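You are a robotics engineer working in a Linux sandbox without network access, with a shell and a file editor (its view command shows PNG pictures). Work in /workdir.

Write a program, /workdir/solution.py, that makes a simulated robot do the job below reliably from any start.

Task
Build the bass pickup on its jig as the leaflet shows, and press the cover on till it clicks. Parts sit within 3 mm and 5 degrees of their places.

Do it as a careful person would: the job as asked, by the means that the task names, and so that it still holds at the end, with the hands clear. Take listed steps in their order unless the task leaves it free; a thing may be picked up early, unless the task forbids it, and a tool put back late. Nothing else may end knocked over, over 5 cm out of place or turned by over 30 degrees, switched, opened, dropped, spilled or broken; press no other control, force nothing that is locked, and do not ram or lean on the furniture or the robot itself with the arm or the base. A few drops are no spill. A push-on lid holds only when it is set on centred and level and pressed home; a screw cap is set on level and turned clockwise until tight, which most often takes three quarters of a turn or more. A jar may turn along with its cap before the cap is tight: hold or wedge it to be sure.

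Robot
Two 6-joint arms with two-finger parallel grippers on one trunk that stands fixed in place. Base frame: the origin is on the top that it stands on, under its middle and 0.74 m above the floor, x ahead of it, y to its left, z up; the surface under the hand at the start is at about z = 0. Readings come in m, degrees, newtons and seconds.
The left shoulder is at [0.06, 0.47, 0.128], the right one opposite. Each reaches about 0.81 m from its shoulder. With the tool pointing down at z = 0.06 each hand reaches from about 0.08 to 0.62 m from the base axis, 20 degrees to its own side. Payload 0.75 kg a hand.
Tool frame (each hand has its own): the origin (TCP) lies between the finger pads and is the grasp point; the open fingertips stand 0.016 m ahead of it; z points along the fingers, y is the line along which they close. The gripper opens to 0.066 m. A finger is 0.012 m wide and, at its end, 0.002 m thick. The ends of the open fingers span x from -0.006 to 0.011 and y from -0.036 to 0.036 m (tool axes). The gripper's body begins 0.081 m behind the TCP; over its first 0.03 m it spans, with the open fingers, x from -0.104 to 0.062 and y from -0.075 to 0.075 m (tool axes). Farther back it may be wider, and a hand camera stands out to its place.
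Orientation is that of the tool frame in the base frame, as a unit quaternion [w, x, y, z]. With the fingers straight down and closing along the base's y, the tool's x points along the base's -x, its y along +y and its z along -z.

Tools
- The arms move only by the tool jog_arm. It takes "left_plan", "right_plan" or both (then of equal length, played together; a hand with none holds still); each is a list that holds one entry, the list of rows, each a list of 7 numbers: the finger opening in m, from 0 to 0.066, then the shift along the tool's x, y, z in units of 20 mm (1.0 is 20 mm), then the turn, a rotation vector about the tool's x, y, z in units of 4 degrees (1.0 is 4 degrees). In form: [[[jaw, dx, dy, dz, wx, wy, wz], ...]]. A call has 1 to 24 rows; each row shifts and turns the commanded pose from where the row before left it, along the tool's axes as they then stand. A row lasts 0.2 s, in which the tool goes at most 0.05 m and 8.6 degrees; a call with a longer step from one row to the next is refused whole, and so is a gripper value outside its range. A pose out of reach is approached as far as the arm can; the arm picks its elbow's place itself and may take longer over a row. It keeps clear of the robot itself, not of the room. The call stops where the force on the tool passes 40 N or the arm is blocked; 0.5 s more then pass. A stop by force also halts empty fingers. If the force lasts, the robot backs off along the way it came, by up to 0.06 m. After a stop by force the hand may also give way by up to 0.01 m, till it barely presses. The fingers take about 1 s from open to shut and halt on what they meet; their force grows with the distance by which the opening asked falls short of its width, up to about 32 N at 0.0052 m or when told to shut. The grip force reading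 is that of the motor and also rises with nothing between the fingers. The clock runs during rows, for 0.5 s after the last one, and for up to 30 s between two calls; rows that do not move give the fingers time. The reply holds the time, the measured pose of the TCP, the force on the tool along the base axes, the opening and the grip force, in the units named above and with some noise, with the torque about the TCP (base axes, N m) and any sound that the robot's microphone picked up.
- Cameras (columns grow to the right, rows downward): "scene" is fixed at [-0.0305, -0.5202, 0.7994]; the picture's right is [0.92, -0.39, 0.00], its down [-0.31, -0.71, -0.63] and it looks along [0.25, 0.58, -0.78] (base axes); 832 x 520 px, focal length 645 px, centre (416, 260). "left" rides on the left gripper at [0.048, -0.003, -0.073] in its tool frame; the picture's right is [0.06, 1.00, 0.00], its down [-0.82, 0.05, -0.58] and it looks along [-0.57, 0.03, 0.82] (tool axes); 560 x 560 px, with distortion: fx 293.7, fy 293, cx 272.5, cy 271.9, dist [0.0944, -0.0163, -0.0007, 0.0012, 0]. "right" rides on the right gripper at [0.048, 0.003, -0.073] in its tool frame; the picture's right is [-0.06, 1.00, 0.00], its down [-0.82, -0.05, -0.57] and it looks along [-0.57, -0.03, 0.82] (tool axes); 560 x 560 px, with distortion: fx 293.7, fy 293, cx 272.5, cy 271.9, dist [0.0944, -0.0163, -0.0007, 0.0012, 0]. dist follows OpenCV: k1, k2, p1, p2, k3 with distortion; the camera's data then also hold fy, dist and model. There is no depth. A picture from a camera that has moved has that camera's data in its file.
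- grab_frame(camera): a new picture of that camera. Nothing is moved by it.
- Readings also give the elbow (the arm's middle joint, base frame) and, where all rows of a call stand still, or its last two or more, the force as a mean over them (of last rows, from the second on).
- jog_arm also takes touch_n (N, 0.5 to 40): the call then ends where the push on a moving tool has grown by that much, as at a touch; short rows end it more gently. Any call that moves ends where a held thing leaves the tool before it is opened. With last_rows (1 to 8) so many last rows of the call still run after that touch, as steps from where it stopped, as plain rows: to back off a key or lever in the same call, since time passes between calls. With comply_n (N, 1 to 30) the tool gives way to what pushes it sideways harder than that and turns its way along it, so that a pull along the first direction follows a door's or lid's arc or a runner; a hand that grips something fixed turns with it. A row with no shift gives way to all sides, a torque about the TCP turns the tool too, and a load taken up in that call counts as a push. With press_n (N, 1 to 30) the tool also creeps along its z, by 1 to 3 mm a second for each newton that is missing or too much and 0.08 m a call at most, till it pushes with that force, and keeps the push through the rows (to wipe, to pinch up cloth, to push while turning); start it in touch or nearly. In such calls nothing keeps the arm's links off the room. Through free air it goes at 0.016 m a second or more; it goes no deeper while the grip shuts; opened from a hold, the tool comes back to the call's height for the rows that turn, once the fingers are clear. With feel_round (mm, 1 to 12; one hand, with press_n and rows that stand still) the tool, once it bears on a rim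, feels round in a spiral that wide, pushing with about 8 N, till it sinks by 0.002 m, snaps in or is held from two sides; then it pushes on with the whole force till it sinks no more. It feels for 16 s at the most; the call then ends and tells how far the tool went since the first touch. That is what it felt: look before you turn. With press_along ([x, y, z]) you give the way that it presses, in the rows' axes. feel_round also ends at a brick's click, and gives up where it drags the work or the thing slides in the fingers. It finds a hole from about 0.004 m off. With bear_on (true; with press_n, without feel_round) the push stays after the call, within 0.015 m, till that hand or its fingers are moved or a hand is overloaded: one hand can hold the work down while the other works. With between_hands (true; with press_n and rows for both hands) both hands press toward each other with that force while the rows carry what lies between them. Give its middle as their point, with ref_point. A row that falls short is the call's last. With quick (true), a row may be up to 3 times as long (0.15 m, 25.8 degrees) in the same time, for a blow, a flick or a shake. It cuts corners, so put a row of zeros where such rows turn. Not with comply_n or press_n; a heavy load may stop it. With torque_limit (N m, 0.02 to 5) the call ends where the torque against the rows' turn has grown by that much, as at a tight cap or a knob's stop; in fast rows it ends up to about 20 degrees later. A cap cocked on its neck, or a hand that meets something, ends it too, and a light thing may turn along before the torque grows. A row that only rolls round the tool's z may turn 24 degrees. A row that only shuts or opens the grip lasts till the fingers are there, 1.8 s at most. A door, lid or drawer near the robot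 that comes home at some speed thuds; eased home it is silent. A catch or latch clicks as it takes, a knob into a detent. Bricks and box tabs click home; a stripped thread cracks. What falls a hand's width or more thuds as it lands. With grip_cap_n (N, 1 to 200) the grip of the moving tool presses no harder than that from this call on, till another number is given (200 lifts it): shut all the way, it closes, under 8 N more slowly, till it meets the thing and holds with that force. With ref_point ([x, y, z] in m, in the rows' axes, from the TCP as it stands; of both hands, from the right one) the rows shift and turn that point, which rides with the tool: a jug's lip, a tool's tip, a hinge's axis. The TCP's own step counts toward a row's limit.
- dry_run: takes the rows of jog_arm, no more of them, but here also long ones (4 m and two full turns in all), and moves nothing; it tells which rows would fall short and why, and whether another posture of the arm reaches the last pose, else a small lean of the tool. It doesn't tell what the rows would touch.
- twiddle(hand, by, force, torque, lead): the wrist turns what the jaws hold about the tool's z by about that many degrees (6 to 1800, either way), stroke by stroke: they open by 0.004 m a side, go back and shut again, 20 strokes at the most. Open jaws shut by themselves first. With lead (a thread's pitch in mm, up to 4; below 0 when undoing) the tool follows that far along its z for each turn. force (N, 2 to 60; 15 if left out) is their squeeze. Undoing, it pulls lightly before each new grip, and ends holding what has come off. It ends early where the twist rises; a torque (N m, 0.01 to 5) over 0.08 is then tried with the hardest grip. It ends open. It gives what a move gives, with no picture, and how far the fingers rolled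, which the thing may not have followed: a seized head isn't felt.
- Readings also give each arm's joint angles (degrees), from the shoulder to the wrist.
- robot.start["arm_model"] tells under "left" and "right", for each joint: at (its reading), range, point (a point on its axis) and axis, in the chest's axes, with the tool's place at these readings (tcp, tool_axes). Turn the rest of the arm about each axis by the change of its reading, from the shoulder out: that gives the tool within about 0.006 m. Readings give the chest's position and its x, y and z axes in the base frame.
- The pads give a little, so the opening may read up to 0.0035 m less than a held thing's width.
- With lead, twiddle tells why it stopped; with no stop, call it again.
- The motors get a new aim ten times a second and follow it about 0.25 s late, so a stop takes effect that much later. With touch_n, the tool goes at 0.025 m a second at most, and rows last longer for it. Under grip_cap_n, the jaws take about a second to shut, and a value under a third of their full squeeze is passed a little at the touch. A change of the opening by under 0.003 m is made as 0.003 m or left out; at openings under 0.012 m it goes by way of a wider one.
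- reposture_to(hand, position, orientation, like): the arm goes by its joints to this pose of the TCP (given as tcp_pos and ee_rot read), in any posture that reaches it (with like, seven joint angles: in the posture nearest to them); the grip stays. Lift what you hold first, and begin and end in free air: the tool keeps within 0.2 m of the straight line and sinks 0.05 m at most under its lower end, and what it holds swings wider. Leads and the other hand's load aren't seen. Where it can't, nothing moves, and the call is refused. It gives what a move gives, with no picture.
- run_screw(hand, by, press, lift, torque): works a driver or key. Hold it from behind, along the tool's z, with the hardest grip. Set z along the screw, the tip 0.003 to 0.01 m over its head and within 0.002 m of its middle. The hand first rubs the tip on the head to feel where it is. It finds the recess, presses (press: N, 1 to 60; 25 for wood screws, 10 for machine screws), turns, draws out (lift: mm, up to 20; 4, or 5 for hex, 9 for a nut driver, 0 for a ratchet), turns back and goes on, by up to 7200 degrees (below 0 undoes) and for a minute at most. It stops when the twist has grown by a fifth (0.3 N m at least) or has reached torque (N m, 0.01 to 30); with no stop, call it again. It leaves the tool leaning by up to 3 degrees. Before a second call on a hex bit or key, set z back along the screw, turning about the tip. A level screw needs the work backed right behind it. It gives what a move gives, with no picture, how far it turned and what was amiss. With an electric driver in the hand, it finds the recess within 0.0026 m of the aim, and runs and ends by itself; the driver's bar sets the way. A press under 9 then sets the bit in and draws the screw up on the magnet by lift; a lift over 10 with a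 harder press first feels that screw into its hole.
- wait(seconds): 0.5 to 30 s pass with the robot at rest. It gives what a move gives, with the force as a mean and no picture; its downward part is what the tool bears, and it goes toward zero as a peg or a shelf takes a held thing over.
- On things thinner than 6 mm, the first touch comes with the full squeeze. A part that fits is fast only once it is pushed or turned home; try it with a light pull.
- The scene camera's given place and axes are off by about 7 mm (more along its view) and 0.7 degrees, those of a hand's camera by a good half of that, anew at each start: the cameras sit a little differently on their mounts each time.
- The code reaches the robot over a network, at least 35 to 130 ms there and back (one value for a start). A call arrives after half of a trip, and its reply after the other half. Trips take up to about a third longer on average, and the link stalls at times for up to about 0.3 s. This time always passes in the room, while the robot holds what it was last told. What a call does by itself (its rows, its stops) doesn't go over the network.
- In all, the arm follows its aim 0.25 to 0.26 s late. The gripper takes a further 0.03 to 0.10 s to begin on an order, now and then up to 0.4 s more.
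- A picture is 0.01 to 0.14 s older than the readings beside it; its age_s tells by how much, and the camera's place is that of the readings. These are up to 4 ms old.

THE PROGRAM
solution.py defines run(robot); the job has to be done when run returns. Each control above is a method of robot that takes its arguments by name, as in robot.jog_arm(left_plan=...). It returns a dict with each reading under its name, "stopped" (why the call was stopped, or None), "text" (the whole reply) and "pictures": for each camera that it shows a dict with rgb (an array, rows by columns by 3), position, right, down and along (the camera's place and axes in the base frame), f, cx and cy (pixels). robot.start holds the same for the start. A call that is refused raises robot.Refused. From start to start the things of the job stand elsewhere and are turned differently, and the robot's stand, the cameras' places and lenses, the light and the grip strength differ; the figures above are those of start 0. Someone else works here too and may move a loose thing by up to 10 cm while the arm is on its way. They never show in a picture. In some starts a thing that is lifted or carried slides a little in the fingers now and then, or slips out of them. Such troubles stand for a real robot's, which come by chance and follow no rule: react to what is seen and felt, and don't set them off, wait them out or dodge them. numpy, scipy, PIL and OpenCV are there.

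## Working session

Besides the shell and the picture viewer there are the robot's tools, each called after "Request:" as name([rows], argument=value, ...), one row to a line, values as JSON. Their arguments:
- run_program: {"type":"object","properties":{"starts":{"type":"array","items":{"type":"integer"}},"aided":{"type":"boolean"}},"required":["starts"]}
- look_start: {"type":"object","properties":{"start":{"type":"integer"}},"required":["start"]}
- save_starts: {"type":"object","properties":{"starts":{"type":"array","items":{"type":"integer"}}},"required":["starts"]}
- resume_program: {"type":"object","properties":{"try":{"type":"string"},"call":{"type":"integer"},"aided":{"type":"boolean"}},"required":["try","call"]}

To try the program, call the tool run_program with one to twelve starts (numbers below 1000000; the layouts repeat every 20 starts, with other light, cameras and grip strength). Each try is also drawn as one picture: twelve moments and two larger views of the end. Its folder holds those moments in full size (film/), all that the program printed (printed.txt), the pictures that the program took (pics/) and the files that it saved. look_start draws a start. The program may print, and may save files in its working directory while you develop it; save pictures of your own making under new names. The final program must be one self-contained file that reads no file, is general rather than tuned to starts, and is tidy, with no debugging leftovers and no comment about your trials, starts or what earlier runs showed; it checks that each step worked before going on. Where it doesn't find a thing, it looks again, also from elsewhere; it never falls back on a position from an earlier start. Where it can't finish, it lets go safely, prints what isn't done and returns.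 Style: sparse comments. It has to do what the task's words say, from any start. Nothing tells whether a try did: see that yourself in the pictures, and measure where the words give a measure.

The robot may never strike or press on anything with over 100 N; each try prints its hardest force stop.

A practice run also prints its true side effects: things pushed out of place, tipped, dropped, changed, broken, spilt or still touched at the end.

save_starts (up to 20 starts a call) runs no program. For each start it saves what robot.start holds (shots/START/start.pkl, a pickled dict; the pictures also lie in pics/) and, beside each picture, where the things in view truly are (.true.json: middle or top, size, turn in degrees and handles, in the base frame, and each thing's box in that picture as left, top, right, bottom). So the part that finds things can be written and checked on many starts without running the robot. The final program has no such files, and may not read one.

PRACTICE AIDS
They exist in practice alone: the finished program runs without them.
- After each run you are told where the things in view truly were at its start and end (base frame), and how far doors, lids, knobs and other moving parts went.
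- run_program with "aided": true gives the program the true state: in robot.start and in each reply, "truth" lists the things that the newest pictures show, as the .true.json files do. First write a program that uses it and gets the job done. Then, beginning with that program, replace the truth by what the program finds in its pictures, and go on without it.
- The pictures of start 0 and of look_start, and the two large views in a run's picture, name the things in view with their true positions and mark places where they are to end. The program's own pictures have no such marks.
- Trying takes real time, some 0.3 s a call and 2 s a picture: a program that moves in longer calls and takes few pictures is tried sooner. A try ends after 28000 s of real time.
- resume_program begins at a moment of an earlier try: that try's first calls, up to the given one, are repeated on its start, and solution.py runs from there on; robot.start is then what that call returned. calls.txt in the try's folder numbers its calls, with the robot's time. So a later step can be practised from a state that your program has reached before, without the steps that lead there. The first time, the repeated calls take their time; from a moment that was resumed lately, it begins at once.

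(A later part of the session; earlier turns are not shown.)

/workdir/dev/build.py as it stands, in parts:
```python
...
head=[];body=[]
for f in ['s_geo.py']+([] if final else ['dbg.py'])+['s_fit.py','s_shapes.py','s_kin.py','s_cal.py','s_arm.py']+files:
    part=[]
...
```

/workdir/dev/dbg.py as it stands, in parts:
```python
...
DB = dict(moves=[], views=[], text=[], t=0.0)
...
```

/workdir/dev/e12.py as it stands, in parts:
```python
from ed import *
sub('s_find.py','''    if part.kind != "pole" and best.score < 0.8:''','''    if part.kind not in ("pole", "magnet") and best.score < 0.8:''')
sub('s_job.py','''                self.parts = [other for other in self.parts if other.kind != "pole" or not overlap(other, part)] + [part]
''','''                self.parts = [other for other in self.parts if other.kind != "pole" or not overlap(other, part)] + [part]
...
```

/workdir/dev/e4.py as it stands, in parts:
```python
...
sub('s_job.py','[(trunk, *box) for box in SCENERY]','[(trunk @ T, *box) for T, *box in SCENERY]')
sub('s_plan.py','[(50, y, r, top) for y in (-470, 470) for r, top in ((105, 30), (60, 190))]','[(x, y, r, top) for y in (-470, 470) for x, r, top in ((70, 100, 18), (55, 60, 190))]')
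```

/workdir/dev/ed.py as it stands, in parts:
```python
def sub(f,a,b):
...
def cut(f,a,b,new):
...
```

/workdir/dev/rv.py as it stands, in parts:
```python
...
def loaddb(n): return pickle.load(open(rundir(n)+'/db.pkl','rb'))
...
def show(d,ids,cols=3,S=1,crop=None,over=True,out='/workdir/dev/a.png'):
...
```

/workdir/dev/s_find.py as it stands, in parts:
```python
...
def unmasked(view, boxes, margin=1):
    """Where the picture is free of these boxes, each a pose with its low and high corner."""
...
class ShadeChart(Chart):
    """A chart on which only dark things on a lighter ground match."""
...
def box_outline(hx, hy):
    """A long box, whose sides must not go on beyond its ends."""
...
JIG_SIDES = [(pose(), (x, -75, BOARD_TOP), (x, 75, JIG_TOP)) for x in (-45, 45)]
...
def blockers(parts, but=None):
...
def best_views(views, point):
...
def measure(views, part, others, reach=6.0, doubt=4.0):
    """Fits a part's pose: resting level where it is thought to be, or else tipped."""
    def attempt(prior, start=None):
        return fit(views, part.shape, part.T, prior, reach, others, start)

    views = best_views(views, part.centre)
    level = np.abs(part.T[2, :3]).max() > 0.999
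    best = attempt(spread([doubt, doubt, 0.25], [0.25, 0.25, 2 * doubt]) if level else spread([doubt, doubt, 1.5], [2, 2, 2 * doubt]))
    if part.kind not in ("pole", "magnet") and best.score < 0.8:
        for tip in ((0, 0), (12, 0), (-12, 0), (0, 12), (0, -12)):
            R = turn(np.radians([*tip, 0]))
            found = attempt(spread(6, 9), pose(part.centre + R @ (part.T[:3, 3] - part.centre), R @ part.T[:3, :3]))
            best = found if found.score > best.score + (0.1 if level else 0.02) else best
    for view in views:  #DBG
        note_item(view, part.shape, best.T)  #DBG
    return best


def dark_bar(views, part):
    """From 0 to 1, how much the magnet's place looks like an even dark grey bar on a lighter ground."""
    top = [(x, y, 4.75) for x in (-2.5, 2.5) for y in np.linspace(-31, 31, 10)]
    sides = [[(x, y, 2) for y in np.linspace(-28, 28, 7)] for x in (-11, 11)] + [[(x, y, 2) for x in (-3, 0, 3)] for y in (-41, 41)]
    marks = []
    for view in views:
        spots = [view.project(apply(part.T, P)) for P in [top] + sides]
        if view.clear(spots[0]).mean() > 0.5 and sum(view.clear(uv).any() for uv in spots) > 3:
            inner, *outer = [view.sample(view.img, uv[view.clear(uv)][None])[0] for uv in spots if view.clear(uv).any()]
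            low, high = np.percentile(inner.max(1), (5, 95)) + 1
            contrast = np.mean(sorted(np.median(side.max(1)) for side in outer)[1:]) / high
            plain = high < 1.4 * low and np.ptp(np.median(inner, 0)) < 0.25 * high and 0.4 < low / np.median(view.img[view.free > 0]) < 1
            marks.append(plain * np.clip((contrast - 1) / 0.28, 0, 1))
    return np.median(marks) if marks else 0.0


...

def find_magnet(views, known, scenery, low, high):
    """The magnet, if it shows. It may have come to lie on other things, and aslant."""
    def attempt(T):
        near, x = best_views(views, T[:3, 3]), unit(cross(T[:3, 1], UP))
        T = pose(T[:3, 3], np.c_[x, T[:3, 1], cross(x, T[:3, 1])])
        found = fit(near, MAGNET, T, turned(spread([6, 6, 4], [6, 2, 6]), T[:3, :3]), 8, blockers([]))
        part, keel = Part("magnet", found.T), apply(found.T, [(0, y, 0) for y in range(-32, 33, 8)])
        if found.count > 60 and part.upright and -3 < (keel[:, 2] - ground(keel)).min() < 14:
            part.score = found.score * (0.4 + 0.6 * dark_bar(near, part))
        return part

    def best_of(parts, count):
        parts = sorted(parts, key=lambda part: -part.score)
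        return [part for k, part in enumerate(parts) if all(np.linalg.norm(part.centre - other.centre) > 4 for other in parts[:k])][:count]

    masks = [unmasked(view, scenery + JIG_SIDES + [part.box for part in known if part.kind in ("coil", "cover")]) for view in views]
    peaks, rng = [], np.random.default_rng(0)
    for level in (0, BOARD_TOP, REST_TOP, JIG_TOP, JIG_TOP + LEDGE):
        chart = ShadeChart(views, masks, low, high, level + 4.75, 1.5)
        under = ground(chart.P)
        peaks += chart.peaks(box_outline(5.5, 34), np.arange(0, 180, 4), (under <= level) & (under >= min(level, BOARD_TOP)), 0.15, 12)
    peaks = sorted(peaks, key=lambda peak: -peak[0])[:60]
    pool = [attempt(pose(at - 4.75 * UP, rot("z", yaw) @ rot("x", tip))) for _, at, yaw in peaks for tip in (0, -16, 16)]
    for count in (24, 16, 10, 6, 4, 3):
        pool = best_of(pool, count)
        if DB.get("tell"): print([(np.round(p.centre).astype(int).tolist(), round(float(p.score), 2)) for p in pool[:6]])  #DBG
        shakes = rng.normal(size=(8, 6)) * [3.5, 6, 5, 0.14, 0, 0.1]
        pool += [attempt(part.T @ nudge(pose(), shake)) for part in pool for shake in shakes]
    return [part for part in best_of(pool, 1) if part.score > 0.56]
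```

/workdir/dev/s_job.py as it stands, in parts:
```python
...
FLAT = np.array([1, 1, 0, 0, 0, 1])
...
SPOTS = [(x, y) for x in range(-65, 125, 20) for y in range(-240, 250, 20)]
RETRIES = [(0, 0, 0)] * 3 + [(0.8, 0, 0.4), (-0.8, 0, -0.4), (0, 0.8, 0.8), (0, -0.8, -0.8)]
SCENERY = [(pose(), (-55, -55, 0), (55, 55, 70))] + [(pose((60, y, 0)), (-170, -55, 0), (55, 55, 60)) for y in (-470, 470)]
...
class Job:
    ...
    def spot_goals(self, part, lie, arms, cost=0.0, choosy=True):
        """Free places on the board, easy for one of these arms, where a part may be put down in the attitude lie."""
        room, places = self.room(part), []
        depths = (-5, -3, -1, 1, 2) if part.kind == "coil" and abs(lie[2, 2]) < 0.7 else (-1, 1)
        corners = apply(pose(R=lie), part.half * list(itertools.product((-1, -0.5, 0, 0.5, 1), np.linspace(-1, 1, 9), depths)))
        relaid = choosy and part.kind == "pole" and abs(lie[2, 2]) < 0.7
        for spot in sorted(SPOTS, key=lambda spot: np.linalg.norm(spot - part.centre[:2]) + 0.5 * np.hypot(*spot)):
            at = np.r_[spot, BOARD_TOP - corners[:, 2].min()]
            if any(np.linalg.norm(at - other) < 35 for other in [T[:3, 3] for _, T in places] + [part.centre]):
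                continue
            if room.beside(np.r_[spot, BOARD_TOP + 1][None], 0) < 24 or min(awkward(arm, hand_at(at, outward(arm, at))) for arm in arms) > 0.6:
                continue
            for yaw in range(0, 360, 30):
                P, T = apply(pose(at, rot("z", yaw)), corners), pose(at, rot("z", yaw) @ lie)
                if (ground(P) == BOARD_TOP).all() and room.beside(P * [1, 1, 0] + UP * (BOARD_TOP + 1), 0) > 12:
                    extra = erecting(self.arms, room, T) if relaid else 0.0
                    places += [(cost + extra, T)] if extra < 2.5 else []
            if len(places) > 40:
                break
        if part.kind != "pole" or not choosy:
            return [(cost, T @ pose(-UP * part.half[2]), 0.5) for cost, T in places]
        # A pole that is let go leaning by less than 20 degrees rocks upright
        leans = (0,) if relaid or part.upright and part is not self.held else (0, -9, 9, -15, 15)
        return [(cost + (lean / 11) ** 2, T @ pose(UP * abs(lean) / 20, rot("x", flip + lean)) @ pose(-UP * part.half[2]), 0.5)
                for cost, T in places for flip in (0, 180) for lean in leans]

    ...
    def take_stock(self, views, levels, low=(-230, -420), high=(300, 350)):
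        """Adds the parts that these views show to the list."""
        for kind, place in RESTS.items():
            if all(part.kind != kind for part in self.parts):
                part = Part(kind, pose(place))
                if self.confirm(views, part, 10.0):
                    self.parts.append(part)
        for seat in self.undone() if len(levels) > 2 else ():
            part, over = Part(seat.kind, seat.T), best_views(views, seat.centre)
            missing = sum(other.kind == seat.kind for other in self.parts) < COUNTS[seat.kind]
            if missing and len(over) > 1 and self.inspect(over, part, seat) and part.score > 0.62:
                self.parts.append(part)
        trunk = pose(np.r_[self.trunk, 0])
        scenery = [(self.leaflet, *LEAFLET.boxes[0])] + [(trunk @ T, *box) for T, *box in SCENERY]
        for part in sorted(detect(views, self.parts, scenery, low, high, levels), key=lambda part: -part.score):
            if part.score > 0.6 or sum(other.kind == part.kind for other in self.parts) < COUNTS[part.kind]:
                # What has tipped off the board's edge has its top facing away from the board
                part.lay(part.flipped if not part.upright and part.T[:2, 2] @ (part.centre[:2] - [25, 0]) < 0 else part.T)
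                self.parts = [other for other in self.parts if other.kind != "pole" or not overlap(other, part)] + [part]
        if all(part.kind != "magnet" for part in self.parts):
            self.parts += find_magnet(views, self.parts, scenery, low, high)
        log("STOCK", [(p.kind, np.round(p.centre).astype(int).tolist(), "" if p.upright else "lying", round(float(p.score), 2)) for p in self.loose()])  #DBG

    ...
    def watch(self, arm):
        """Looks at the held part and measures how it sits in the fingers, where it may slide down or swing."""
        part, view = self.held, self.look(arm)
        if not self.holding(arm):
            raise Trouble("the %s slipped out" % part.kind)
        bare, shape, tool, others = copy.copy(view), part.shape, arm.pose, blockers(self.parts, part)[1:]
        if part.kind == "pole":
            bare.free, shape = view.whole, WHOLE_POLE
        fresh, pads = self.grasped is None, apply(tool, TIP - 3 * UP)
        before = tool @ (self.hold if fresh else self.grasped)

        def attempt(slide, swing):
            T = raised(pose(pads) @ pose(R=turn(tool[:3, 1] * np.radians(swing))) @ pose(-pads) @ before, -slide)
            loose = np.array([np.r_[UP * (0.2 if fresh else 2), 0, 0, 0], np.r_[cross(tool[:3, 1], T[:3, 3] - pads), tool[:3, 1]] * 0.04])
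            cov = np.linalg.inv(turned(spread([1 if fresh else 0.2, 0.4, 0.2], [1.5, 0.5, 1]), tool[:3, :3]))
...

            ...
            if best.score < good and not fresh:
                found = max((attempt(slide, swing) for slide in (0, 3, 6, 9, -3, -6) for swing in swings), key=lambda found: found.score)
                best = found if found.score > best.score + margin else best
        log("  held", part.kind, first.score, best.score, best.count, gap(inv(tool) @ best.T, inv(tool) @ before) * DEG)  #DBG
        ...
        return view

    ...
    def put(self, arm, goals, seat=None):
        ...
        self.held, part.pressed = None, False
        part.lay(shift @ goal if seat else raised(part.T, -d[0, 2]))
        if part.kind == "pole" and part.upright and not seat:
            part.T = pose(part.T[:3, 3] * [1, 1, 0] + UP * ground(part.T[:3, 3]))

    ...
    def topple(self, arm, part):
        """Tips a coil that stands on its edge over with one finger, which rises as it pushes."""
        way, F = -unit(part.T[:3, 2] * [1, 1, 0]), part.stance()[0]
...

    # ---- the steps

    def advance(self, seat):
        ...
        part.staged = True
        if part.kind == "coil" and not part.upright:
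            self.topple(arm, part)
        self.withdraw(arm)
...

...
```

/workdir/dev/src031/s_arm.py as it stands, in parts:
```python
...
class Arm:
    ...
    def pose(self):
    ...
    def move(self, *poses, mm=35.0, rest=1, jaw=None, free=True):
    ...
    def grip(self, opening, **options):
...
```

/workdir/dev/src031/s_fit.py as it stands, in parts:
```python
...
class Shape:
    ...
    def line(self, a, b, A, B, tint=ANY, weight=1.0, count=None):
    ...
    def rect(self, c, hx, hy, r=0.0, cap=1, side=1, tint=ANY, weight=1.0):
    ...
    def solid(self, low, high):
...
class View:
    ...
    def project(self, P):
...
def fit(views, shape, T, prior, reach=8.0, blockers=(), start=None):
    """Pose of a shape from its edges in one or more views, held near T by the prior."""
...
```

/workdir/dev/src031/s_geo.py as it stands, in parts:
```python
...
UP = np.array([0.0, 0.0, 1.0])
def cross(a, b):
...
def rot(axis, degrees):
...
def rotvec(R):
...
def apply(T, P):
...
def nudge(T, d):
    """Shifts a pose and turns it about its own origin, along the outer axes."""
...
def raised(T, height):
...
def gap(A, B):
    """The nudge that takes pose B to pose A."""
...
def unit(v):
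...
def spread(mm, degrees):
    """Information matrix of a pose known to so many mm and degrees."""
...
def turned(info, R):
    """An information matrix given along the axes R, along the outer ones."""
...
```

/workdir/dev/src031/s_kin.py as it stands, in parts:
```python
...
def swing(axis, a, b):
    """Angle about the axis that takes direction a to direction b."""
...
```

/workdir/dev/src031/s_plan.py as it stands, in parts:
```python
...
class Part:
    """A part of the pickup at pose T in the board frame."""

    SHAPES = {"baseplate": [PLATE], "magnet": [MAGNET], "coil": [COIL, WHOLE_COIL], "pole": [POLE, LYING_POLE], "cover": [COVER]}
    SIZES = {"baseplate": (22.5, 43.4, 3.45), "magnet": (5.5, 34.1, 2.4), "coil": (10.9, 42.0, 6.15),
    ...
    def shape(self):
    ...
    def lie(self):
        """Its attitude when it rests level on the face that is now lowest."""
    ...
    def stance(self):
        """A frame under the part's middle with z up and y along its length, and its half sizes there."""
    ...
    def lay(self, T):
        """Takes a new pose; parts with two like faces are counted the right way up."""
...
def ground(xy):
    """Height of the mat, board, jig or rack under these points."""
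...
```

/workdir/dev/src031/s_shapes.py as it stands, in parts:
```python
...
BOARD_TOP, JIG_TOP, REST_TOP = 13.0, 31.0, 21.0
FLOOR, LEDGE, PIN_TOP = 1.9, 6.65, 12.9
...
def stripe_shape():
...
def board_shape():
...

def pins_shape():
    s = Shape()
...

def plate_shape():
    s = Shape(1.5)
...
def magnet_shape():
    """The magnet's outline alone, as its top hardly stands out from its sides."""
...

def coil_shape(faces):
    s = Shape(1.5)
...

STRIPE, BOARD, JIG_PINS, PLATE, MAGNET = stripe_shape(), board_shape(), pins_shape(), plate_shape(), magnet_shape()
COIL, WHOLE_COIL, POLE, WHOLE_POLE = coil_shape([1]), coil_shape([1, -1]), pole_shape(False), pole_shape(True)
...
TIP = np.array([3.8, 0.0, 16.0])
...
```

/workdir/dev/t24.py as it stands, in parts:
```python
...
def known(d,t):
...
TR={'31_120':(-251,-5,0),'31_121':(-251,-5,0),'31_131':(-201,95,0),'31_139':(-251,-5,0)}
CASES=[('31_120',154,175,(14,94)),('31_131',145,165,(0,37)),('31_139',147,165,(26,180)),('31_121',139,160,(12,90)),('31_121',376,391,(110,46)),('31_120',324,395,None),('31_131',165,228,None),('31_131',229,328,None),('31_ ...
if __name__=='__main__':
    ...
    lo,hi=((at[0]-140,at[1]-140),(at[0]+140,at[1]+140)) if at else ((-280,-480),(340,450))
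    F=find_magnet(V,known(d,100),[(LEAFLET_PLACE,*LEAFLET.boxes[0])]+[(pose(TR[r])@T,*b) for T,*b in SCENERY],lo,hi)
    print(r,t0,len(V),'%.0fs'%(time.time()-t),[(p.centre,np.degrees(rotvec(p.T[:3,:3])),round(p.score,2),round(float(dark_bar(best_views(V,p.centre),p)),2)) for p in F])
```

```bash
cd /workdir/dev; for s in 120 139 109; do echo == $s; ./lg 32_$s 90 2000 "  look\|settle\|  lower\|bearer\|reply" | sed "s/('pole[^)]*),\? \?//g; s/('co[^)]*),\? \?//g" | cut -c1-125 | head -42; done
```

```text
== 120
  93.6   inspect baseplate 0.76 368 [ 0.63 -0.37 -0.12 -0.51  0.89 -0.1 ] [0.76 0.77 0.77]
  93.6 PLAN 1 magnet [ 30.62 205.4   23.65] left 0.18 to [ 0.   0.  32.9] hold [ -0.   0. -90.]
  97.3   see magnet 0.75 104 [-0.02 -0.05 -0.02  0.01  0.    0.01]
 100.2   see magnet 0.82 104 [-0.22 -0.18 -0.01  0.07 -0.    0.03]
 103.2   grip magnet 9.70 [-0.03  0.76  0.08]
 103.2   held magnet 0.84 0.84 71 [-0.33  0.14 -0.04  0.23  0.09 -0.34]
 106.9 INJECT magnet 0.15 [ 24.79 174.31  56.58]
 109.1 TROUBLE injected slip
 123.5   see magnet 0.38 312 [-3.6  -2.16  0.25 -0.01  0.02 -5.18]
 123.5   inspect magnet 0.22 87 [ 0.01 -0.03  0.07  3.23  0.11  0.27] [0.22 0.21]
 123.5 STOCK [('pole', [-129, -158, 10], '
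 123.5 PLAN 1 magnet [ 24.95 174.28  21.21] left 1.19 to [ 0.   0.  32.9] hold [ 0.  0. 90.]
 157.5   see magnet 0.70 104 [ 0.07  0.16 -0.85 -1.93  0.22  0.28]
 160.4   see magnet 0.74 104 [-0.25 -0.28  0.16  0.4  -0.09  0.09]
 163.3   grip magnet 10.10 [-0.67  0.43 -0.89]
 163.3   held magnet 0.77 0.77 74 [-0.05  0.17 -0.02 -0.44 -0.1  -0.21]
 168.8 INJECT magnet 0.86 [ 2.31 24.23 58.17]
 171.1 TROUBLE injected slip
 184.6   see magnet 0.00 0 [0. 0. 0. 0. 0. 0.]
 184.6   inspect magnet 0.26 241 [ 0.49 -0.48  0.03 -4.66  0.18  0.63] [0.26 0.23]
 184.6 STOCK [('pole', [-129, -158, 10], '
 268.7   see coil 0.96 696 [-0.15 -0.06  0.31 -0.14 -0.13 -0.06]
 268.7   see coil 0.98 618 [-0.17 -0.08  0.46 -0.05 -0.13 -0.03]
 268.7   see cover 0.90 886 [-0.18 -0.07  0.22 -0.05  0.2  -0.09]
 268.7   see pole 0.77 132 [ 0.3  -0.16  0.02 -0.03 -0.01 -0.  ]
 268.7   see pole 0.74 88 [-0.1   0.28 -0.11 -0.02  0.   -0.  ]
 268.7   see pole 0.72 132 [-0.06  0.2  -0.08 -0.02 -0.   -0.  ]
 268.7   see pole 0.78 44 [ 0.1   0.02 -0.02 -0.01 -0.   -0.  ]
 268.7   see pole 0.71 132 [ 0.19  0.2  -0.13  0.01  0.02  0.01]
 268.7   see pole 0.72 132 [ 0.04 -0.13 -0.14 -0.02  0.01 -0.01]
 268.7   see pole 0.80 132 [ 0.07  0.   -0.02 -0.    0.01 -0.  ]
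 268.7   see pole 0.70 127 [ 0.09 -0.13 -0.04 -0.02  0.   -0.  ]
 268.7   see magnet 0.17 250 [-2.61 -5.4   0.23  0.03 -0.   -0.04]
 268.7   inspect magnet 0.31 253 [-0.23 -0.97  0.04 -0.74 -0.12 -0.42] [0.31 0.27]
 268.7 STOCK [('pole', [-129, -158, 10], ''
 268.7 TROUBLE no magnet is to be found
 360.4   see coil 0.95 696 [ 0.14  0.06 -0.14  0.07 -0.12  0.04]
 360.4   see coil 0.97 649 [-0.1   0.02  0.52 -0.01  0.1   0.08]
 360.4   see cover 0.84 814 [ 0.11 -0.05 -0.04 -0.01 -0.09  0.1 ]
 360.4   see pole 0.77 132 [-0.24  0.01  0.08 -0.01 -0.02  0.01]
 360.4   see pole 0.73 132 [ 0.04 -0.13 -0.11 -0.02 -0.01 -0.  ]
 360.4   see pole 0.75 132 [ 0.11 -0.2   0.08 -0.01 -0.01 -0.  ]
== 139
  92.3   inspect baseplate 0.81 342 [ 0.34  0.1   0.24 -0.26  0.11 -0.15] [0.81 0.81 0.81]
  92.3 PLAN 1 magnet [ 30.6  205.49  23.33] left 0.16 to [ 0.   0.  32.9] hold [ -0.   0. -90.]
  96.3   see magnet 0.76 104 [-0.15  0.19  0.22 -0.16  0.    0.07]
  99.1   see magnet 0.74 104 [-0.24 -0.44 -0.11  0.03  0.    0.31]
 101.8   grip magnet 9.90 [-0.52 -0.14 -0.94]
 101.8   held magnet 0.73 0.73 75 [-0.26  0.03 -0.26  0.23  1.09 -0.24]
 104.8 INJECT magnet 0.00 [ 31.13 203.31  58.1 ]
 107.3 TROUBLE injected slip
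 121.8   see magnet 0.61 312 [ 1.41 -1.69  0.11 -0.02  0.05 -1.49]
 121.8 STOCK [('pole', [-131, -191, 10], 
 121.8 PLAN 1 magnet [ 32.01 203.71  23.51] left 1.17 to [ 0.   0.  32.9] hold [ -0.   0. -90.]
 128.0   see magnet 0.77 104 [ 0.    0.27  0.27 -0.11  0.01 -0.32]
 130.8   see magnet 0.79 104 [-0.14  0.08  0.16  0.03  0.01  0.04]
 133.5   grip magnet 9.90 [-1.06  0.84 -1.52]
 133.5   held magnet 0.83 0.83 75 [ 0.38  0.06 -0.07  0.05  0.13 -0.18]
 139.7 INJECT magnet 0.89 [ 2.85 21.62 59.06]
 142.1 TROUBLE injected slip
 155.8   see magnet 0.00 0 [0. 0. 0. 0. 0. 0.]
 155.8   inspect magnet 0.69 239 [ 0.32 -0.    0.27  4.65 -0.53 -2.63] [0.69 0.63]
 155.8 STOCK [('pole', [-131, -191, 10], 
 170.4   press [ 0.74 -0.59  2.17 -0.31 -0.28  0.1 ] [2.1, -2.9, 6.0]
 182.2   inspect magnet 0.59 155 [-0.21  0.24  0.24  4.57 -0.54 -2.14] [0.59 0.53]
 182.2 PLAN 1 magnet [-0.24  0.05 35.53] left 0.11 to [ 0.   0.  32.9] hold [ -0.   0. -90.]
 186.8   see magnet 0.63 104 [-0.06 -0.49  2.42 -1.45  0.25 -0.82]
 189.8   see magnet 0.65 104 [-0.05  0.47  0.05 -0.21  0.21 -0.09]
 193.9   grip magnet 9.90 [ 0.35  0.63 -0.35]
 193.9   held magnet 0.61 0.61 74 [-0.13 -0.06  0.    0.73 -0.13  0.48]
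 196.4   held magnet 0.58 0.58 75 [ 0.11  0.15  0.93 -0.18  2.58 -0.47]
 198.2   held magnet 0.57 0.69 46 [ 1.11  0.07  6.36 -0.15 17.04 -0.21]
 213.4   held magnet 0.61 0.72 44 [ 3.02  0.11 -1.16 -1.08 17.61 -0.64]
 213.4   before release True [-0.89  3.15  2.03 17.53 -0.86  0.82] [-7.04 11.09]
 219.1   held magnet 0.60 0.66 60 [-1.2  -0.21 -1.06  0.53 -1.74  0.8 ]
 234.8   held magnet 0.72 0.72 48 [-0.84  0.11 -2.24 -0.31  3.67 -0.32]
 234.8   before release True [-0.16  1.04  2.94  3.69 -0.29  0.26] [1.01 4.88]
 238.4   held magnet 0.62 0.84 10 [ 5.01  0.02  8.49  0.08 -7.93 -0.1 ]
 245.7   held magnet 0.56 0.76 54 [  0.24  -0.03 -12.62   0.04  17.09  -0.23]
 245.7   before release True [ 0.11  6.45 10.47 17.51  0.18  0.05] [ 1.41 19.52]
 251.3   held magnet 0.70 0.70 54 [-0.32  0.05 -0.22 -0.05 -0.68 -0.09]
 264.9   held magnet 0.94 0.94 41 [-1.37  0.03 -2.17 -0.    2.82 -0.25]
 264.9   before release True [ 0.22  1.46  2.86  3.63 -0.16  0.01] [0.96 4.77]
 268.4   held magnet 0.77 0.77 46 [-1.85  0.01 -2.2   0.04  2.99 -0.09]
 280.0   held magnet 0.67 0.98 6 [ 2.01 -0.02  2.06 -0.05 -0.1   0.04]
== 109
  90.3   held baseplate 0.73 0.73 321 [ 0.06 -0.03 -0.02 -0.3  -0.03  0.25]
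  91.7   held baseplate 0.73 0.73 321 [ 0.05 -0.05 -0.   -0.16 -0.05  0.26]
  97.3   held baseplate 0.72 0.72 321 [ 0.01 -0.04  0.11 -0.1  -0.48  0.31]
  97.3   before release True [ 0.21  0.01  5.03 -0.3   0.19 -0.21] [5.24 4.82]
 102.3   inspect baseplate 0.78 294 [ 0.24  0.31  0.36  0.05  0.24 -0.23] [0.78 0.78 0.45]
 102.3 PLAN 1 magnet [ 30.43 205.26  23.65] right 2.26 to [ 0.   0.  32.9] hold [16.48 16.48 88.9 ]
 116.5   see magnet 0.77 104 [-0.05  0.34  0.06 -0.14 -0.03 -0.02]
 119.4   see magnet 0.80 88 [-0.06 -0.02  0.14 -0.14 -0.03 -0.09]
 122.5   grip magnet 9.60 [ 0.97 -1.38 -0.32]
 122.5   held magnet 0.96 0.96 42 [-1.49 -0.07  0.03 -0.06 -0.13  0.35]
 126.5 INJECT magnet 0.04 [ 28.88 196.3   48.31]
 128.8 TROUBLE injected slip
 147.9   see magnet 0.43 312 [-0.55 -2.    0.06 -0.    0.03  0.19]
 147.9   inspect magnet 0.34 98 [ 0.47 -0.69  0.01 -1.18  0.08 -0.28] [0.34 0.27]
 147.9 STOCK [('pole', [-146, -150, 10], '
 239.0   see coil 0.99 483 [ 0.1   0.02  0.02 -0.02 -0.02 -0.07]
 239.0   see coil 0.90 686 [-0.13  0.15 -0.12  0.12 -0.12  0.16]
 239.0   see pole 0.78 88 [-0.15  0.05 -0.03 -0.02 -0.01  0.  ]
 239.0   see pole 0.77 88 [-0.25  0.41 -0.05 -0.01 -0.03  0.  ]
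 239.0   see pole 0.79 88 [-0.08 -0.05 -0.04 -0.02 -0.03  0.  ]
 239.0   see cover 0.83 725 [-0.12  0.02  0.06  0.19  0.13  0.36]
 239.0   see pole 0.77 132 [-0.05 -0.15  0.08 -0.   -0.02  0.01]
 239.0   see pole 0.72 132 [-0.04 -0.13 -0.13 -0.02 -0.   -0.  ]
 239.0   see pole 0.74 132 [-0.08  0.01 -0.04 -0.03 -0.02  0.  ]
 239.0   see pole 0.68 132 [ 0.58 -0.23 -0.09 -0.02 -0.   -0.  ]
 239.0   see pole 0.72 108 [ 0.25 -1.98 -0.03 -0.02  0.   -5.73]
 239.0   see magnet 0.67 282 [-0.61 -9.94  0.29  0.01 -0.05 -0.44]
 239.0 STOCK [('pole', [-146, -150, 10], ''
 239.0 PLAN 1 magnet [ 29.99 195.46  23.69] right 2.71 to [ 0.   0.  32.9] hold [10.99 10.99 89.51]
 263.0   see magnet 0.77 104 [-0.14  0.18  0.04 -0.14 -0.03  0.1 ]
 265.9   see magnet 0.76 94 [ 0.17  0.07  0.11 -0.17 -0.03 -0.4 ]
 268.9   grip magnet 9.60 [ 0.78 -0.21 -0.18]
 268.9   held magnet 0.87 0.87 44 [ 0.43  0.07  0.15 -0.23  0.6  -0.14]
 273.2 INJECT magnet 0.25 [ 21.62 147.31  50.24]
 275.5 TROUBLE injected slip
 295.2   see magnet 0.19 244 [-0.96  2.25 -0.11  0.06 -0.   -7.91]
 295.2   inspect magnet 0.34 291 [ 0.63 -0.02  0.01  0.07  0.19 -0.65] [0.34 0.35]
 295.2 STOCK [('pole', [-146, -150, 10], ''
 390.0   see coil 0.99 631 [ 0.05 -0.03 -0.19  0.05 -0.04  0.03]
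 390.0   see coil 0.96 590 [-0.05 -0.1   0.55 -0.07 -0.02 -0.05]
 390.0   see pole 0.77 132 [-0.06  0.2  -0.05  0.01  0.   -0.  ]
 390.0   see pole 0.81 88 [ 0.25 -0.27 -0.04 -0.01 -0.01 -0.  ]
```

```bash
cd /workdir/dev; python - <<'EOF'
from rv import *
d=loaddb('32_139'); ids=[i for i,n in enumerate(d['views']) if 170<n['t']<236]; print([(i,round(d['views'][i]['t'])) for i in ids])
show(d,ids[:10],5,1.0,(120,440,100,420))
EOF
cp a.png m0.png; python t17.py 32_120 0 24 42 171 186 80 1.8; cp a.png m1.png;  python t17.py 32_109 12 147 19 275 296 80 1.8; python -c "
import cv2,numpy as np
L=[cv2.imread(f) for f in ('m0.png','m1.png','a.png')]; w=max(i.shape[1] for i in L)
cv2.imwrite('a.png',np.vstack([cv2.copyMakeBorder(i,0,0,0,w-i.shape[1],0) for i in L]))"; ./lg 32_139 280 2000 "  look\|settle\|  lower\|bearer\|reply\|held\|see [cp]" | cut -c1-110 | tail -32
```

```text
[(38, 178), (39, 182), (40, 187), (41, 190), (42, 194), (43, 196), (44, 198), (45, 213), (46, 219), (47, 235)]
1341.0   before release False [-0.   -0.11  3.24  0.51 -0.15 -0.22] [3.5  2.97]
1368.3   before release False [ 0.38  0.38  5.52  1.04  0.11 -0.37] [6.06 4.97]
1370.9 TROUBLE the magnet would not go in
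1383.6   before release True [-0.27 -1.33  2.72  2.83  1.69  0.37] [2.72]
1389.2 PLAN 1 magnet [76.57 53.76 17.45] left 1.05 to [ 0.   0.  32.9] hold [-0.  0. 90.]
1391.2   see magnet 0.76 104 [ 2.71 -1.19  5.03 -0.91 -0.32  0.01]
1391.2 PLAN 1 magnet [79.27 52.6  22.48] left 1.05 to [ 0.   0.  32.9] hold [-0.  0. 90.]
1393.1   see magnet 0.72 104 [ 1.27 -2.13  0.11  0.04  0.03 -0.07]
1396.1   see magnet 0.65 104 [ 0.22 -0.79 -0.38 -0.   -0.01 -0.01]
1404.7   grip magnet 0.00 [ 1.83 -0.48  1.77]
1404.7 TROUBLE the magnet is not where it should be
1419.0   see magnet 0.00 0 [0. 0. 0. 0. 0. 0.]
1419.0   inspect magnet 0.24 162 [ 0.25  0.51 -0.01  1.71  0.06  0.3 ] [0.24 0.23]
1419.0 STOCK [('coil', [125, 234, 19], '', 0.96), ('coil', [120, -44, 19], '', 0.92), ('pole', [-145, -164, 10
1419.0 PLAN 1 magnet [80.15 49.68 17.85] right 1.17 to [ 0.   0.  32.9] hold [ 5.5   5.5  89.88]
1453.3   see magnet 0.73 104 [ 1.32 -1.86  3.06 -4.7  -2.43 -0.36]
1453.3 PLAN 1 magnet [81.37 48.01 20.9 ] left 0.86 to [ 0.   0.  32.9] hold [ -5.5    5.5  -89.88]
1462.9   see magnet 0.76 104 [-1.12  1.03  1.91  1.91  1.31  0.08]
1465.8   see magnet 0.78 104 [ 0.25  0.81 -2.27  0.35  0.43  0.17]
1469.7   grip magnet 0.00 [-0.93  0.04  0.86]
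1469.7 TROUBLE the magnet is not where it should be
1484.6   see magnet 0.00 0 [0. 0. 0. 0. 0. 0.]
1484.6   inspect magnet 0.25 153 [-0.49  0.56  0.04 -3.51  0.07 -1.23] [0.25 0.23]
1484.6 STOCK [('coil', [125, 234, 19], '', 0.96), ('coil', [120, -44, 19], '', 0.92), ('pole', [-145, -164, 10
1484.6 PLAN 1 magnet [80.51 49.54 15.92] left 0.95 to [ 0.   0.  32.9] hold [ -0.   0. -90.]
1512.3   see magnet 0.75 104 [-0.18 -0.71  0.03 -0.05 -0.04 -0.44]
1515.1   see magnet 0.87 104 [ 0.25 -0.12 -0.18 -0.02 -0.01  0.17]
1517.8   grip magnet 9.90 [-0.63 -5.04 -0.45]
1534.2   before release True [ 0.52  0.39  2.57  0.39 -0.14 -0.15] [2.36 2.77]
1544.2   before release True [ 1.09 -0.33  2.88  0.9  -0.08  0.04] [2.4  3.35]
1555.7   inspect magnet 0.86 147 [ 0.89 -0.41  0.45 -1.25 -0.88  1.87] [0.86 0.82]
1560.2 REAL 1996 {'reposture_to': 4, 'jog_arm': 1470, 'grab_frame': 203} cpu 207
```

View /workdir/dev/a.png

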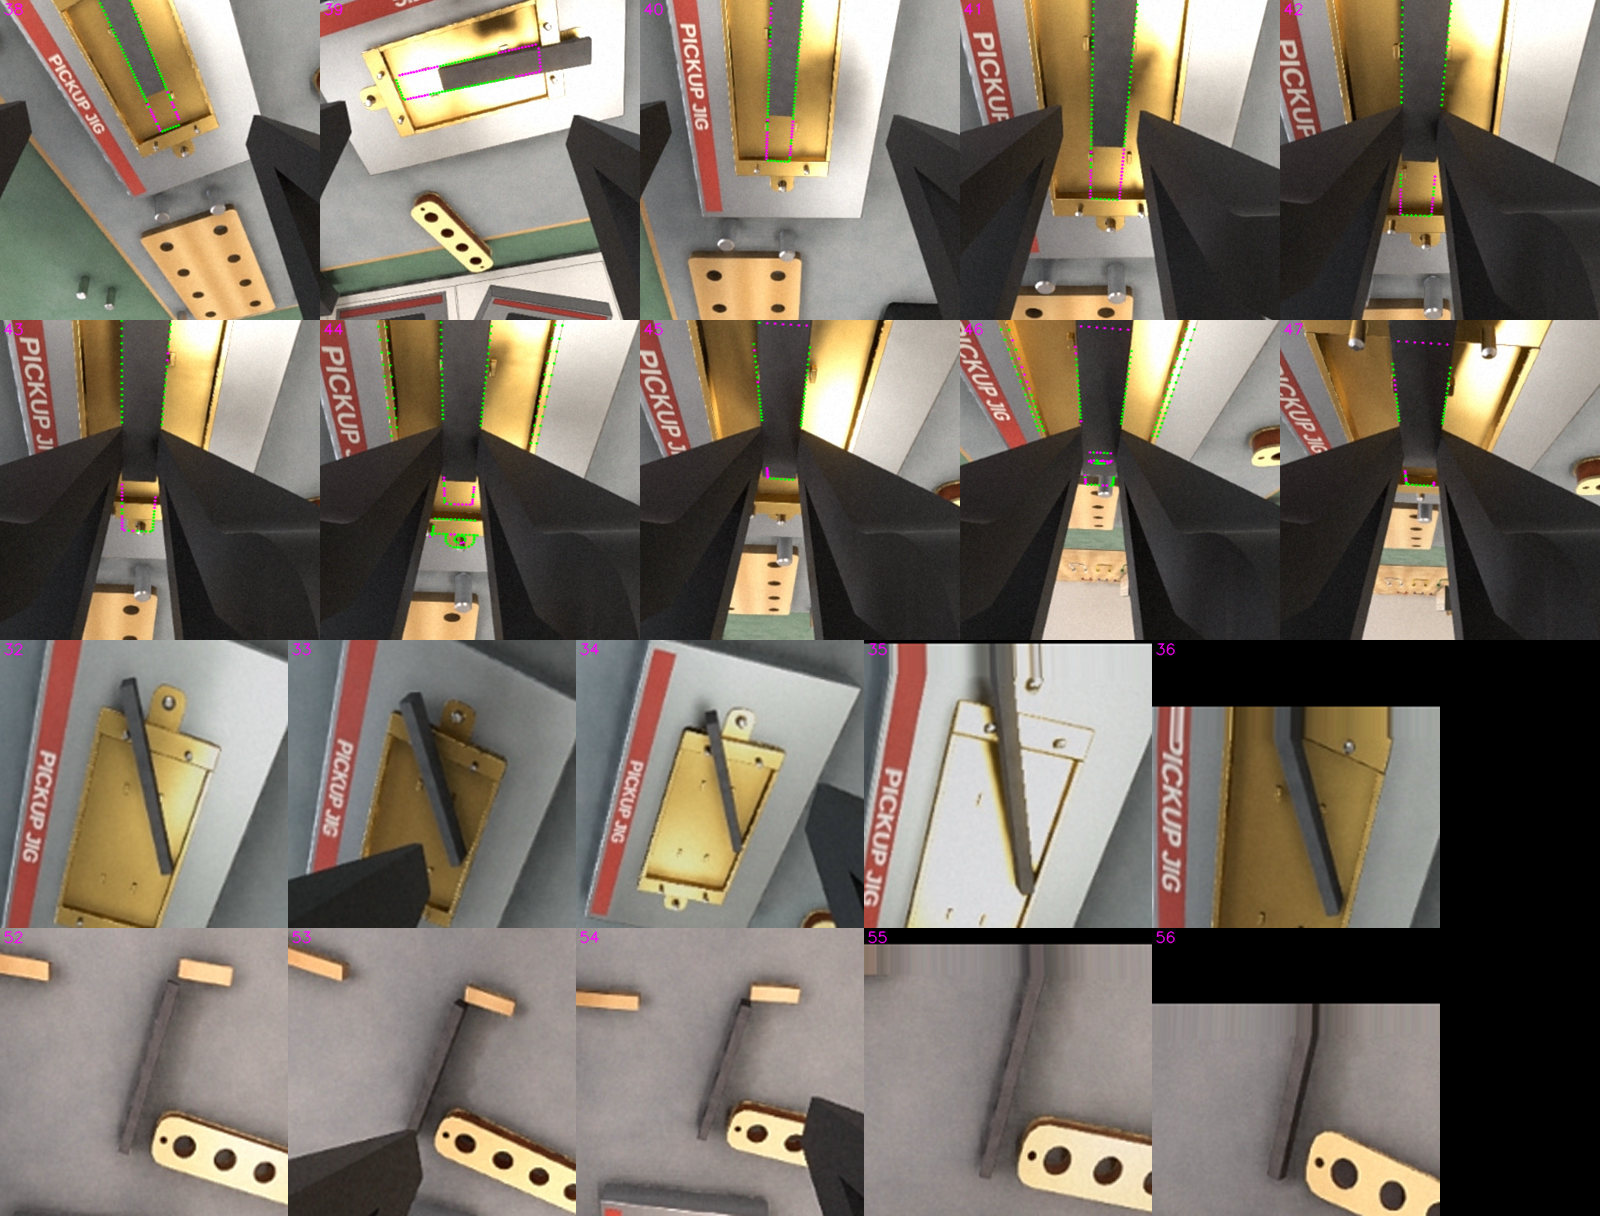

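```bash
cd /workdir/dev; cat > e13.py <<'EOF'
from ed import *
sub('s_shapes.py','''def coil_shape(''','''class Bar(Shape):
    """The magnet's outline in any attitude."""

    def __init__(self):
        super().__init__(1.5)
        self.rect((0, 0, 4.75), 5.47, 34.05)
        self.rect((0, 0, 0), 5.47, 34.05, cap=-1)
        for x, y in itertools.product((-1, 1), repeat=2):
            self.line((5.47 * x, 34.05 * y, 0), (5.47 * x, 34.05 * y, 4.75), (x, 0, 0), (0, y, 0))
        self.solid((-5.4, -34, 0), (5.4, 34, 4.75))

    def seen_from(self, eye):
        ray = eye - self.data[:, :3]
        return self.data[(ray * self.data[:, 6:9]).sum(1) * (ray * self.data[:, 9:12]).sum(1) < 0]


def coil_shape(''')
cut('s_shapes.py','def pins_shape','def plate_shape','')
sub('s_shapes.py','STRIPE, BOARD, JIG_PINS, PLATE, MAGNET = stripe_shape(), board_shape(), pins_shape(), plate_shape(), magnet_shape()',
 'STRIPE, BOARD, PLATE, MAGNET, WHOLE_MAGNET = stripe_shape(), board_shape(), plate_shape(), magnet_shape(), Bar()')
sub('s_plan.py','"magnet": [MAGNET]','"magnet": [MAGNET, WHOLE_MAGNET]')
F='s_find.py'
sub(F,'''    top = [(x, y, 4.75) for x in (-2.5, 2.5) for y in np.linspace(-31, 31, 10)]
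    sides = [[(x, y, 2) for y in np.linspace(-28, 28, 7)] for x in (-11, 11)] + [[(x, y, 2) for x in (-3, 0, 3)] for y in (-41, 41)]
    marks = []
''','''    (F, (hx, _, hz)), marks = part.stance(), []
    top = [(x * hx, y, 2 * hz) for x in (-0.45, 0.45) for y in np.linspace(-31, 31, 10)]
    sides = [[(x, y, hz) for y in np.linspace(-28, 28, 7)] for x in (-11, 11)] + [[(x, y, hz) for x in (-2, 0, 2)] for y in (-41, 41)]
''')
sub(F,'''view.project(apply(part.T, P)) for P in [top]''','''view.project(apply(F, P)) for P in [top]''')
sub(F,'''    level = np.abs(part.T[2, :3]).max() > 0.999
''','''    level = np.abs(part.T[2, :3]).max() > 0.999 or part.kind == "magnet"
''')
cut(F,'def find_magnet(',None,'''def find_magnet(views, known, scenery, low, high):
    """The magnet, if it shows. It may have come to lie on other things, aslant, or on its edge."""
    def attempt(middle, length, roll):
        x = unit(cross(length, UP))
        axes = np.c_[x, length, cross(x, length)]
        part, near = Part("magnet", pose(middle, axes @ rot("y", roll)) @ pose(-2.4 * UP)), best_views(views, middle)
        found = fit(near, part.shape, part.T, turned(spread([6, 6, 4], [6, 2, 6]), axes), 8, blockers([]))
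        part.T = found.T
        keel = apply(part.stance()[0], [(0, y, 0) for y in range(-32, 33, 8)])
        clear = keel[:, 2] - ground(keel)
        if found.count > 60 and -3 < clear.min() < 14:
            part.score = found.score * (0.4 + 0.6 * dark_bar(near, part))
        if np.abs(clear).max() < 4 and np.ptp(keel[:, 2]) < 6:
            part.T = pose(part.centre - UP * clear.mean(), rot("z", np.degrees(swing(UP, [0, 1, 0], found.T[:3, 1]))) @ rot("y", roll)) @ pose(-2.4 * UP)
        return part

    def best_of(parts, count):
        parts = sorted(parts, key=lambda part: -part.score)
        return [part for k, part in enumerate(parts)
                if all(np.linalg.norm(part.centre - other.centre) > 4 or part.upright != other.upright for other in parts[:k])][:count]

    masks = [unmasked(view, scenery + JIG_SIDES + [part.box for part in known if part.kind in ("coil", "cover")]) for view in views]
    peaks, rng = [], np.random.default_rng(0)
    for level in (0, BOARD_TOP, REST_TOP, JIG_TOP, JIG_TOP + LEDGE):
        chart = ShadeChart(views, masks, low, high, level + 4.75, 1.5)
        under = ground(chart.P)
        peaks += chart.peaks(box_outline(5, 34), np.arange(0, 180, 4), (under <= level) & (under >= min(level, BOARD_TOP)), 0.15, 12)
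    peaks = sorted(peaks, key=lambda peak: -peak[0])[:60]
    pool = [attempt(at - 1.5 * UP, rot("z", yaw) @ rot("x", tip)[:, 1], roll) for _, at, yaw in peaks for tip in (0, -16, 16) for roll in (0, 90)]
    for count in (32, 20, 12, 8, 4, 3):
        pool = best_of(pool, count)
        if DB.get("tell"): print([(np.round(p.centre).astype(int).tolist(), p.upright, round(float(p.score), 2)) for p in pool[:4]])  #DBG
        pool += [attempt(apply(part.T, rng.normal(2.4 * UP, [4, 6, 4])), unit(rng.normal(part.T[:3, 1], 0.12)), 90 * (not part.upright))
                 for part in pool for _ in range(8)]
    return [part for part in best_of(pool, 1) if part.score > 0.56]
''')
sub(F,'np.degrees(swing(UP, [0, 1, 0], found.T[:3, 1]))','np.degrees(np.arctan2(-found.T[0, 1], found.T[1, 1]))')
F='s_job.py'
sub(F,'''            if missing and len(over) > 1 and self.inspect''','''            if missing and seat.kind != "magnet" and len(over) > 1 and self.inspect''')
sub(F,'''        depths = (-5, -3, -1, 1, 2) if part.kind == "coil" and abs(lie[2, 2]) < 0.7 else (-1, 1)
''','''        depths = np.linspace(-30, 12, 5) / part.half[2] if part.kind in EDGED and abs(lie[2, 2]) < 0.7 else (-1, 1)
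''')
sub(F,'''RETRIES = ''','''EDGED = ("coil", "magnet")
RETRIES = ''')
sub(F,'''        if part.kind == "coil" and not part.upright:
            self.topple''','''        if part.kind in EDGED and not part.upright:
            self.topple''')
cut(F,'''        """Tips a coil that stands''','''
    # ---- the steps''','''        """Tips a part that stands on its edge over with one finger, which rises as it pushes."""
        way, (F, (hx, _, hz)) = -unit(part.T[:3, 2] * [1, 1, 0]), part.stance()
        tool = raised(arm.pose, BOARD_TOP + 1.38 * hz - apply(arm.pose, TIP)[2])
        arm.grip(2 * hx + 19)
        arm.move(*(nudge(tool, np.r_[way * aside + UP * up, 0, 0, 0]) for aside, up in ((8, 0), (9.5 + 1.5 * hz, 0.73 * hz))), mm=2.5, free=False)
        part.T = pose(F[:3, 3] + way * (hx + hz), F[:3, :3])
''')
sub(F,'''        part.lay(shift @ goal if seat else raised(part.T, -d[0, 2]))
''','''        part.lay(shift @ goal if seat else nudge(goal, gap(part.T, goal) * FLAT))
''')
sub(F,'''                found = max((attempt(slide, swing) for slide in (0, 3, 6, 9, -3, -6) for swing in swings), key=lambda found: found.score)
''','''                fits = [attempt(slide, swing) for slide in (0, 3, 6, 9, -3, -6) for swing in swings]
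                found = max(fits + [best], key=lambda found: found.score * (2 * found.count > first.count))
''')
sub('t24.py','''('31_139',165,228,None)]''','''('31_139',165,228,None),('32_120',171,186,(0,24)),('32_109',275,296,(12,147)),('32_109',128,148,(29,196)),('32_139',142,156,(3,21)),('32_120',109,124,(25,174)),('32_139',1404,1420,(80,50))]''')
sub('t24.py',"TR={","TR={'32_120':(-251,-5,0),'32_139':(-251,-5,0),'32_109':(-151,45,0),")
sub('t24.py',"known(d,100)","known(d,60)")
sub('t24.py',"np.degrees(rotvec(p.T[:3,:3]))","p.upright,p.T[:3,1]")
EOF
python e13.py; (python t24.py 0 9 10 11 12 13 > o1.txt & python t24.py 1 2 3 4 14 8 > o2.txt; wait); cat o1.txt o2.txt | grep -B1 "^3"| grep -v "^--" | cut -c1-200
```

```text
[([14, 94, 30], np.False_, 0.8), ([-46, -10, 38], np.False_, 0.37), ([-87, 172, 18], np.False_, 0.37)]
31_120 154 5 33s [(array([13.79, 94.08, 30.3 ]), np.False_, array([-0.27,  0.9 , -0.35]), np.float64(0.8), 1.0)]
[([2, 24, 42], np.False_, 0.82), ([136, 143, 18], np.False_, 0.65), ([136, 143, 23], np.False_, 0.65)]
32_120 171 5 35s [(array([ 1.53, 24.1 , 41.86]), np.False_, array([-0.48,  0.87,  0.11]), np.float64(0.82), 1.0)]
[([11, 147, 18], np.False_, 0.79), ([-85, 220, 24], np.False_, 0.58), ([-86, 224, 22], np.False_, 0.57)]
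32_109 275 5 37s [(array([ 10.77, 147.16,  18.39]), np.False_, array([-0.19, -0.98,  0.  ]), np.float64(0.79), 0.79)]
[([30, 196, 25], np.True_, 0.54), ([31, 195, 18], np.False_, 0.48), ([28, 196, 32], np.False_, 0.47)]
32_109 128 5 29s []
[([1, 20, 38], np.True_, 0.92), ([1, 79, 42], np.False_, 0.72), ([-7, 77, 27], np.False_, 0.67)]
32_139 142 5 35s [(array([ 1.27, 20.46, 38.4 ]), np.True_, array([-0.05, -0.99, -0.1 ]), np.float64(0.92), 1.0)]
[([25, 174, 21], np.True_, 0.73), ([-48, 43, 30], np.False_, 0.7), ([-46, 39, 18], np.False_, 0.67)]
32_120 109 5 31s [(array([ 24.95, 174.31,  21.26]), np.True_, array([-0.04, -0.98, -0.19]), np.float64(0.73), 1.0)]
[([0, 37, 41], np.True_, 0.89), ([-4, 38, 36], np.False_, 0.72), ([-47, -26, 33], np.False_, 0.69)]
31_131 145 5 39s [(array([-0.29, 37.19, 40.91]), np.True_, array([0.  , 1.  , 0.01]), np.float64(0.89), 1.0)]
[([25, 180, 24], np.True_, 0.57), ([141, 161, 20], np.False_, 0.55), ([145, 160, 16], np.True_, 0.48)]
31_139 147 5 34s [(array([ 25.34, 180.09,  24.43]), np.True_, array([-0.06,  0.97,  0.24]), np.float64(0.57), 0.98)]
[([-46, 39, 18], np.False_, 0.69), ([14, 88, 29], np.True_, 0.67), ([-92, 52, 21], np.False_, 0.4)]
31_121 139 5 29s [(array([-46.41,  38.83,  18.49]), np.False_, array([-0.01,  1.  ,  0.  ]), np.float64(0.69), 1.0)]
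[([111, 46, 15], np.True_, 0.86), ([-7, 78, 29], np.False_, 0.8), ([10, 80, 36], np.False_, 0.79)]
31_121 376 5 35s [(array([110.92,  45.97,  15.4 ]), np.True_, array([-0.49,  0.87,  0.  ]), np.float64(0.86), 1.0)]
[([80, 50, 15], np.True_, 0.78), ([7, 81, 39], np.False_, 0.76), ([11, 80, 35], np.False_, 0.74)]
32_139 1404 5 32s [(array([80.2 , 49.68, 15.4 ]), np.True_, array([-0.5 ,  0.87,  0.  ]), np.float64(0.78), 1.0)]
[([273, 216, 2], np.True_, 0.5), ([233, -216, 2], np.True_, 0.48), ([254, -216, 2], np.True_, 0.45)]
31_139 165 20 60s []
```

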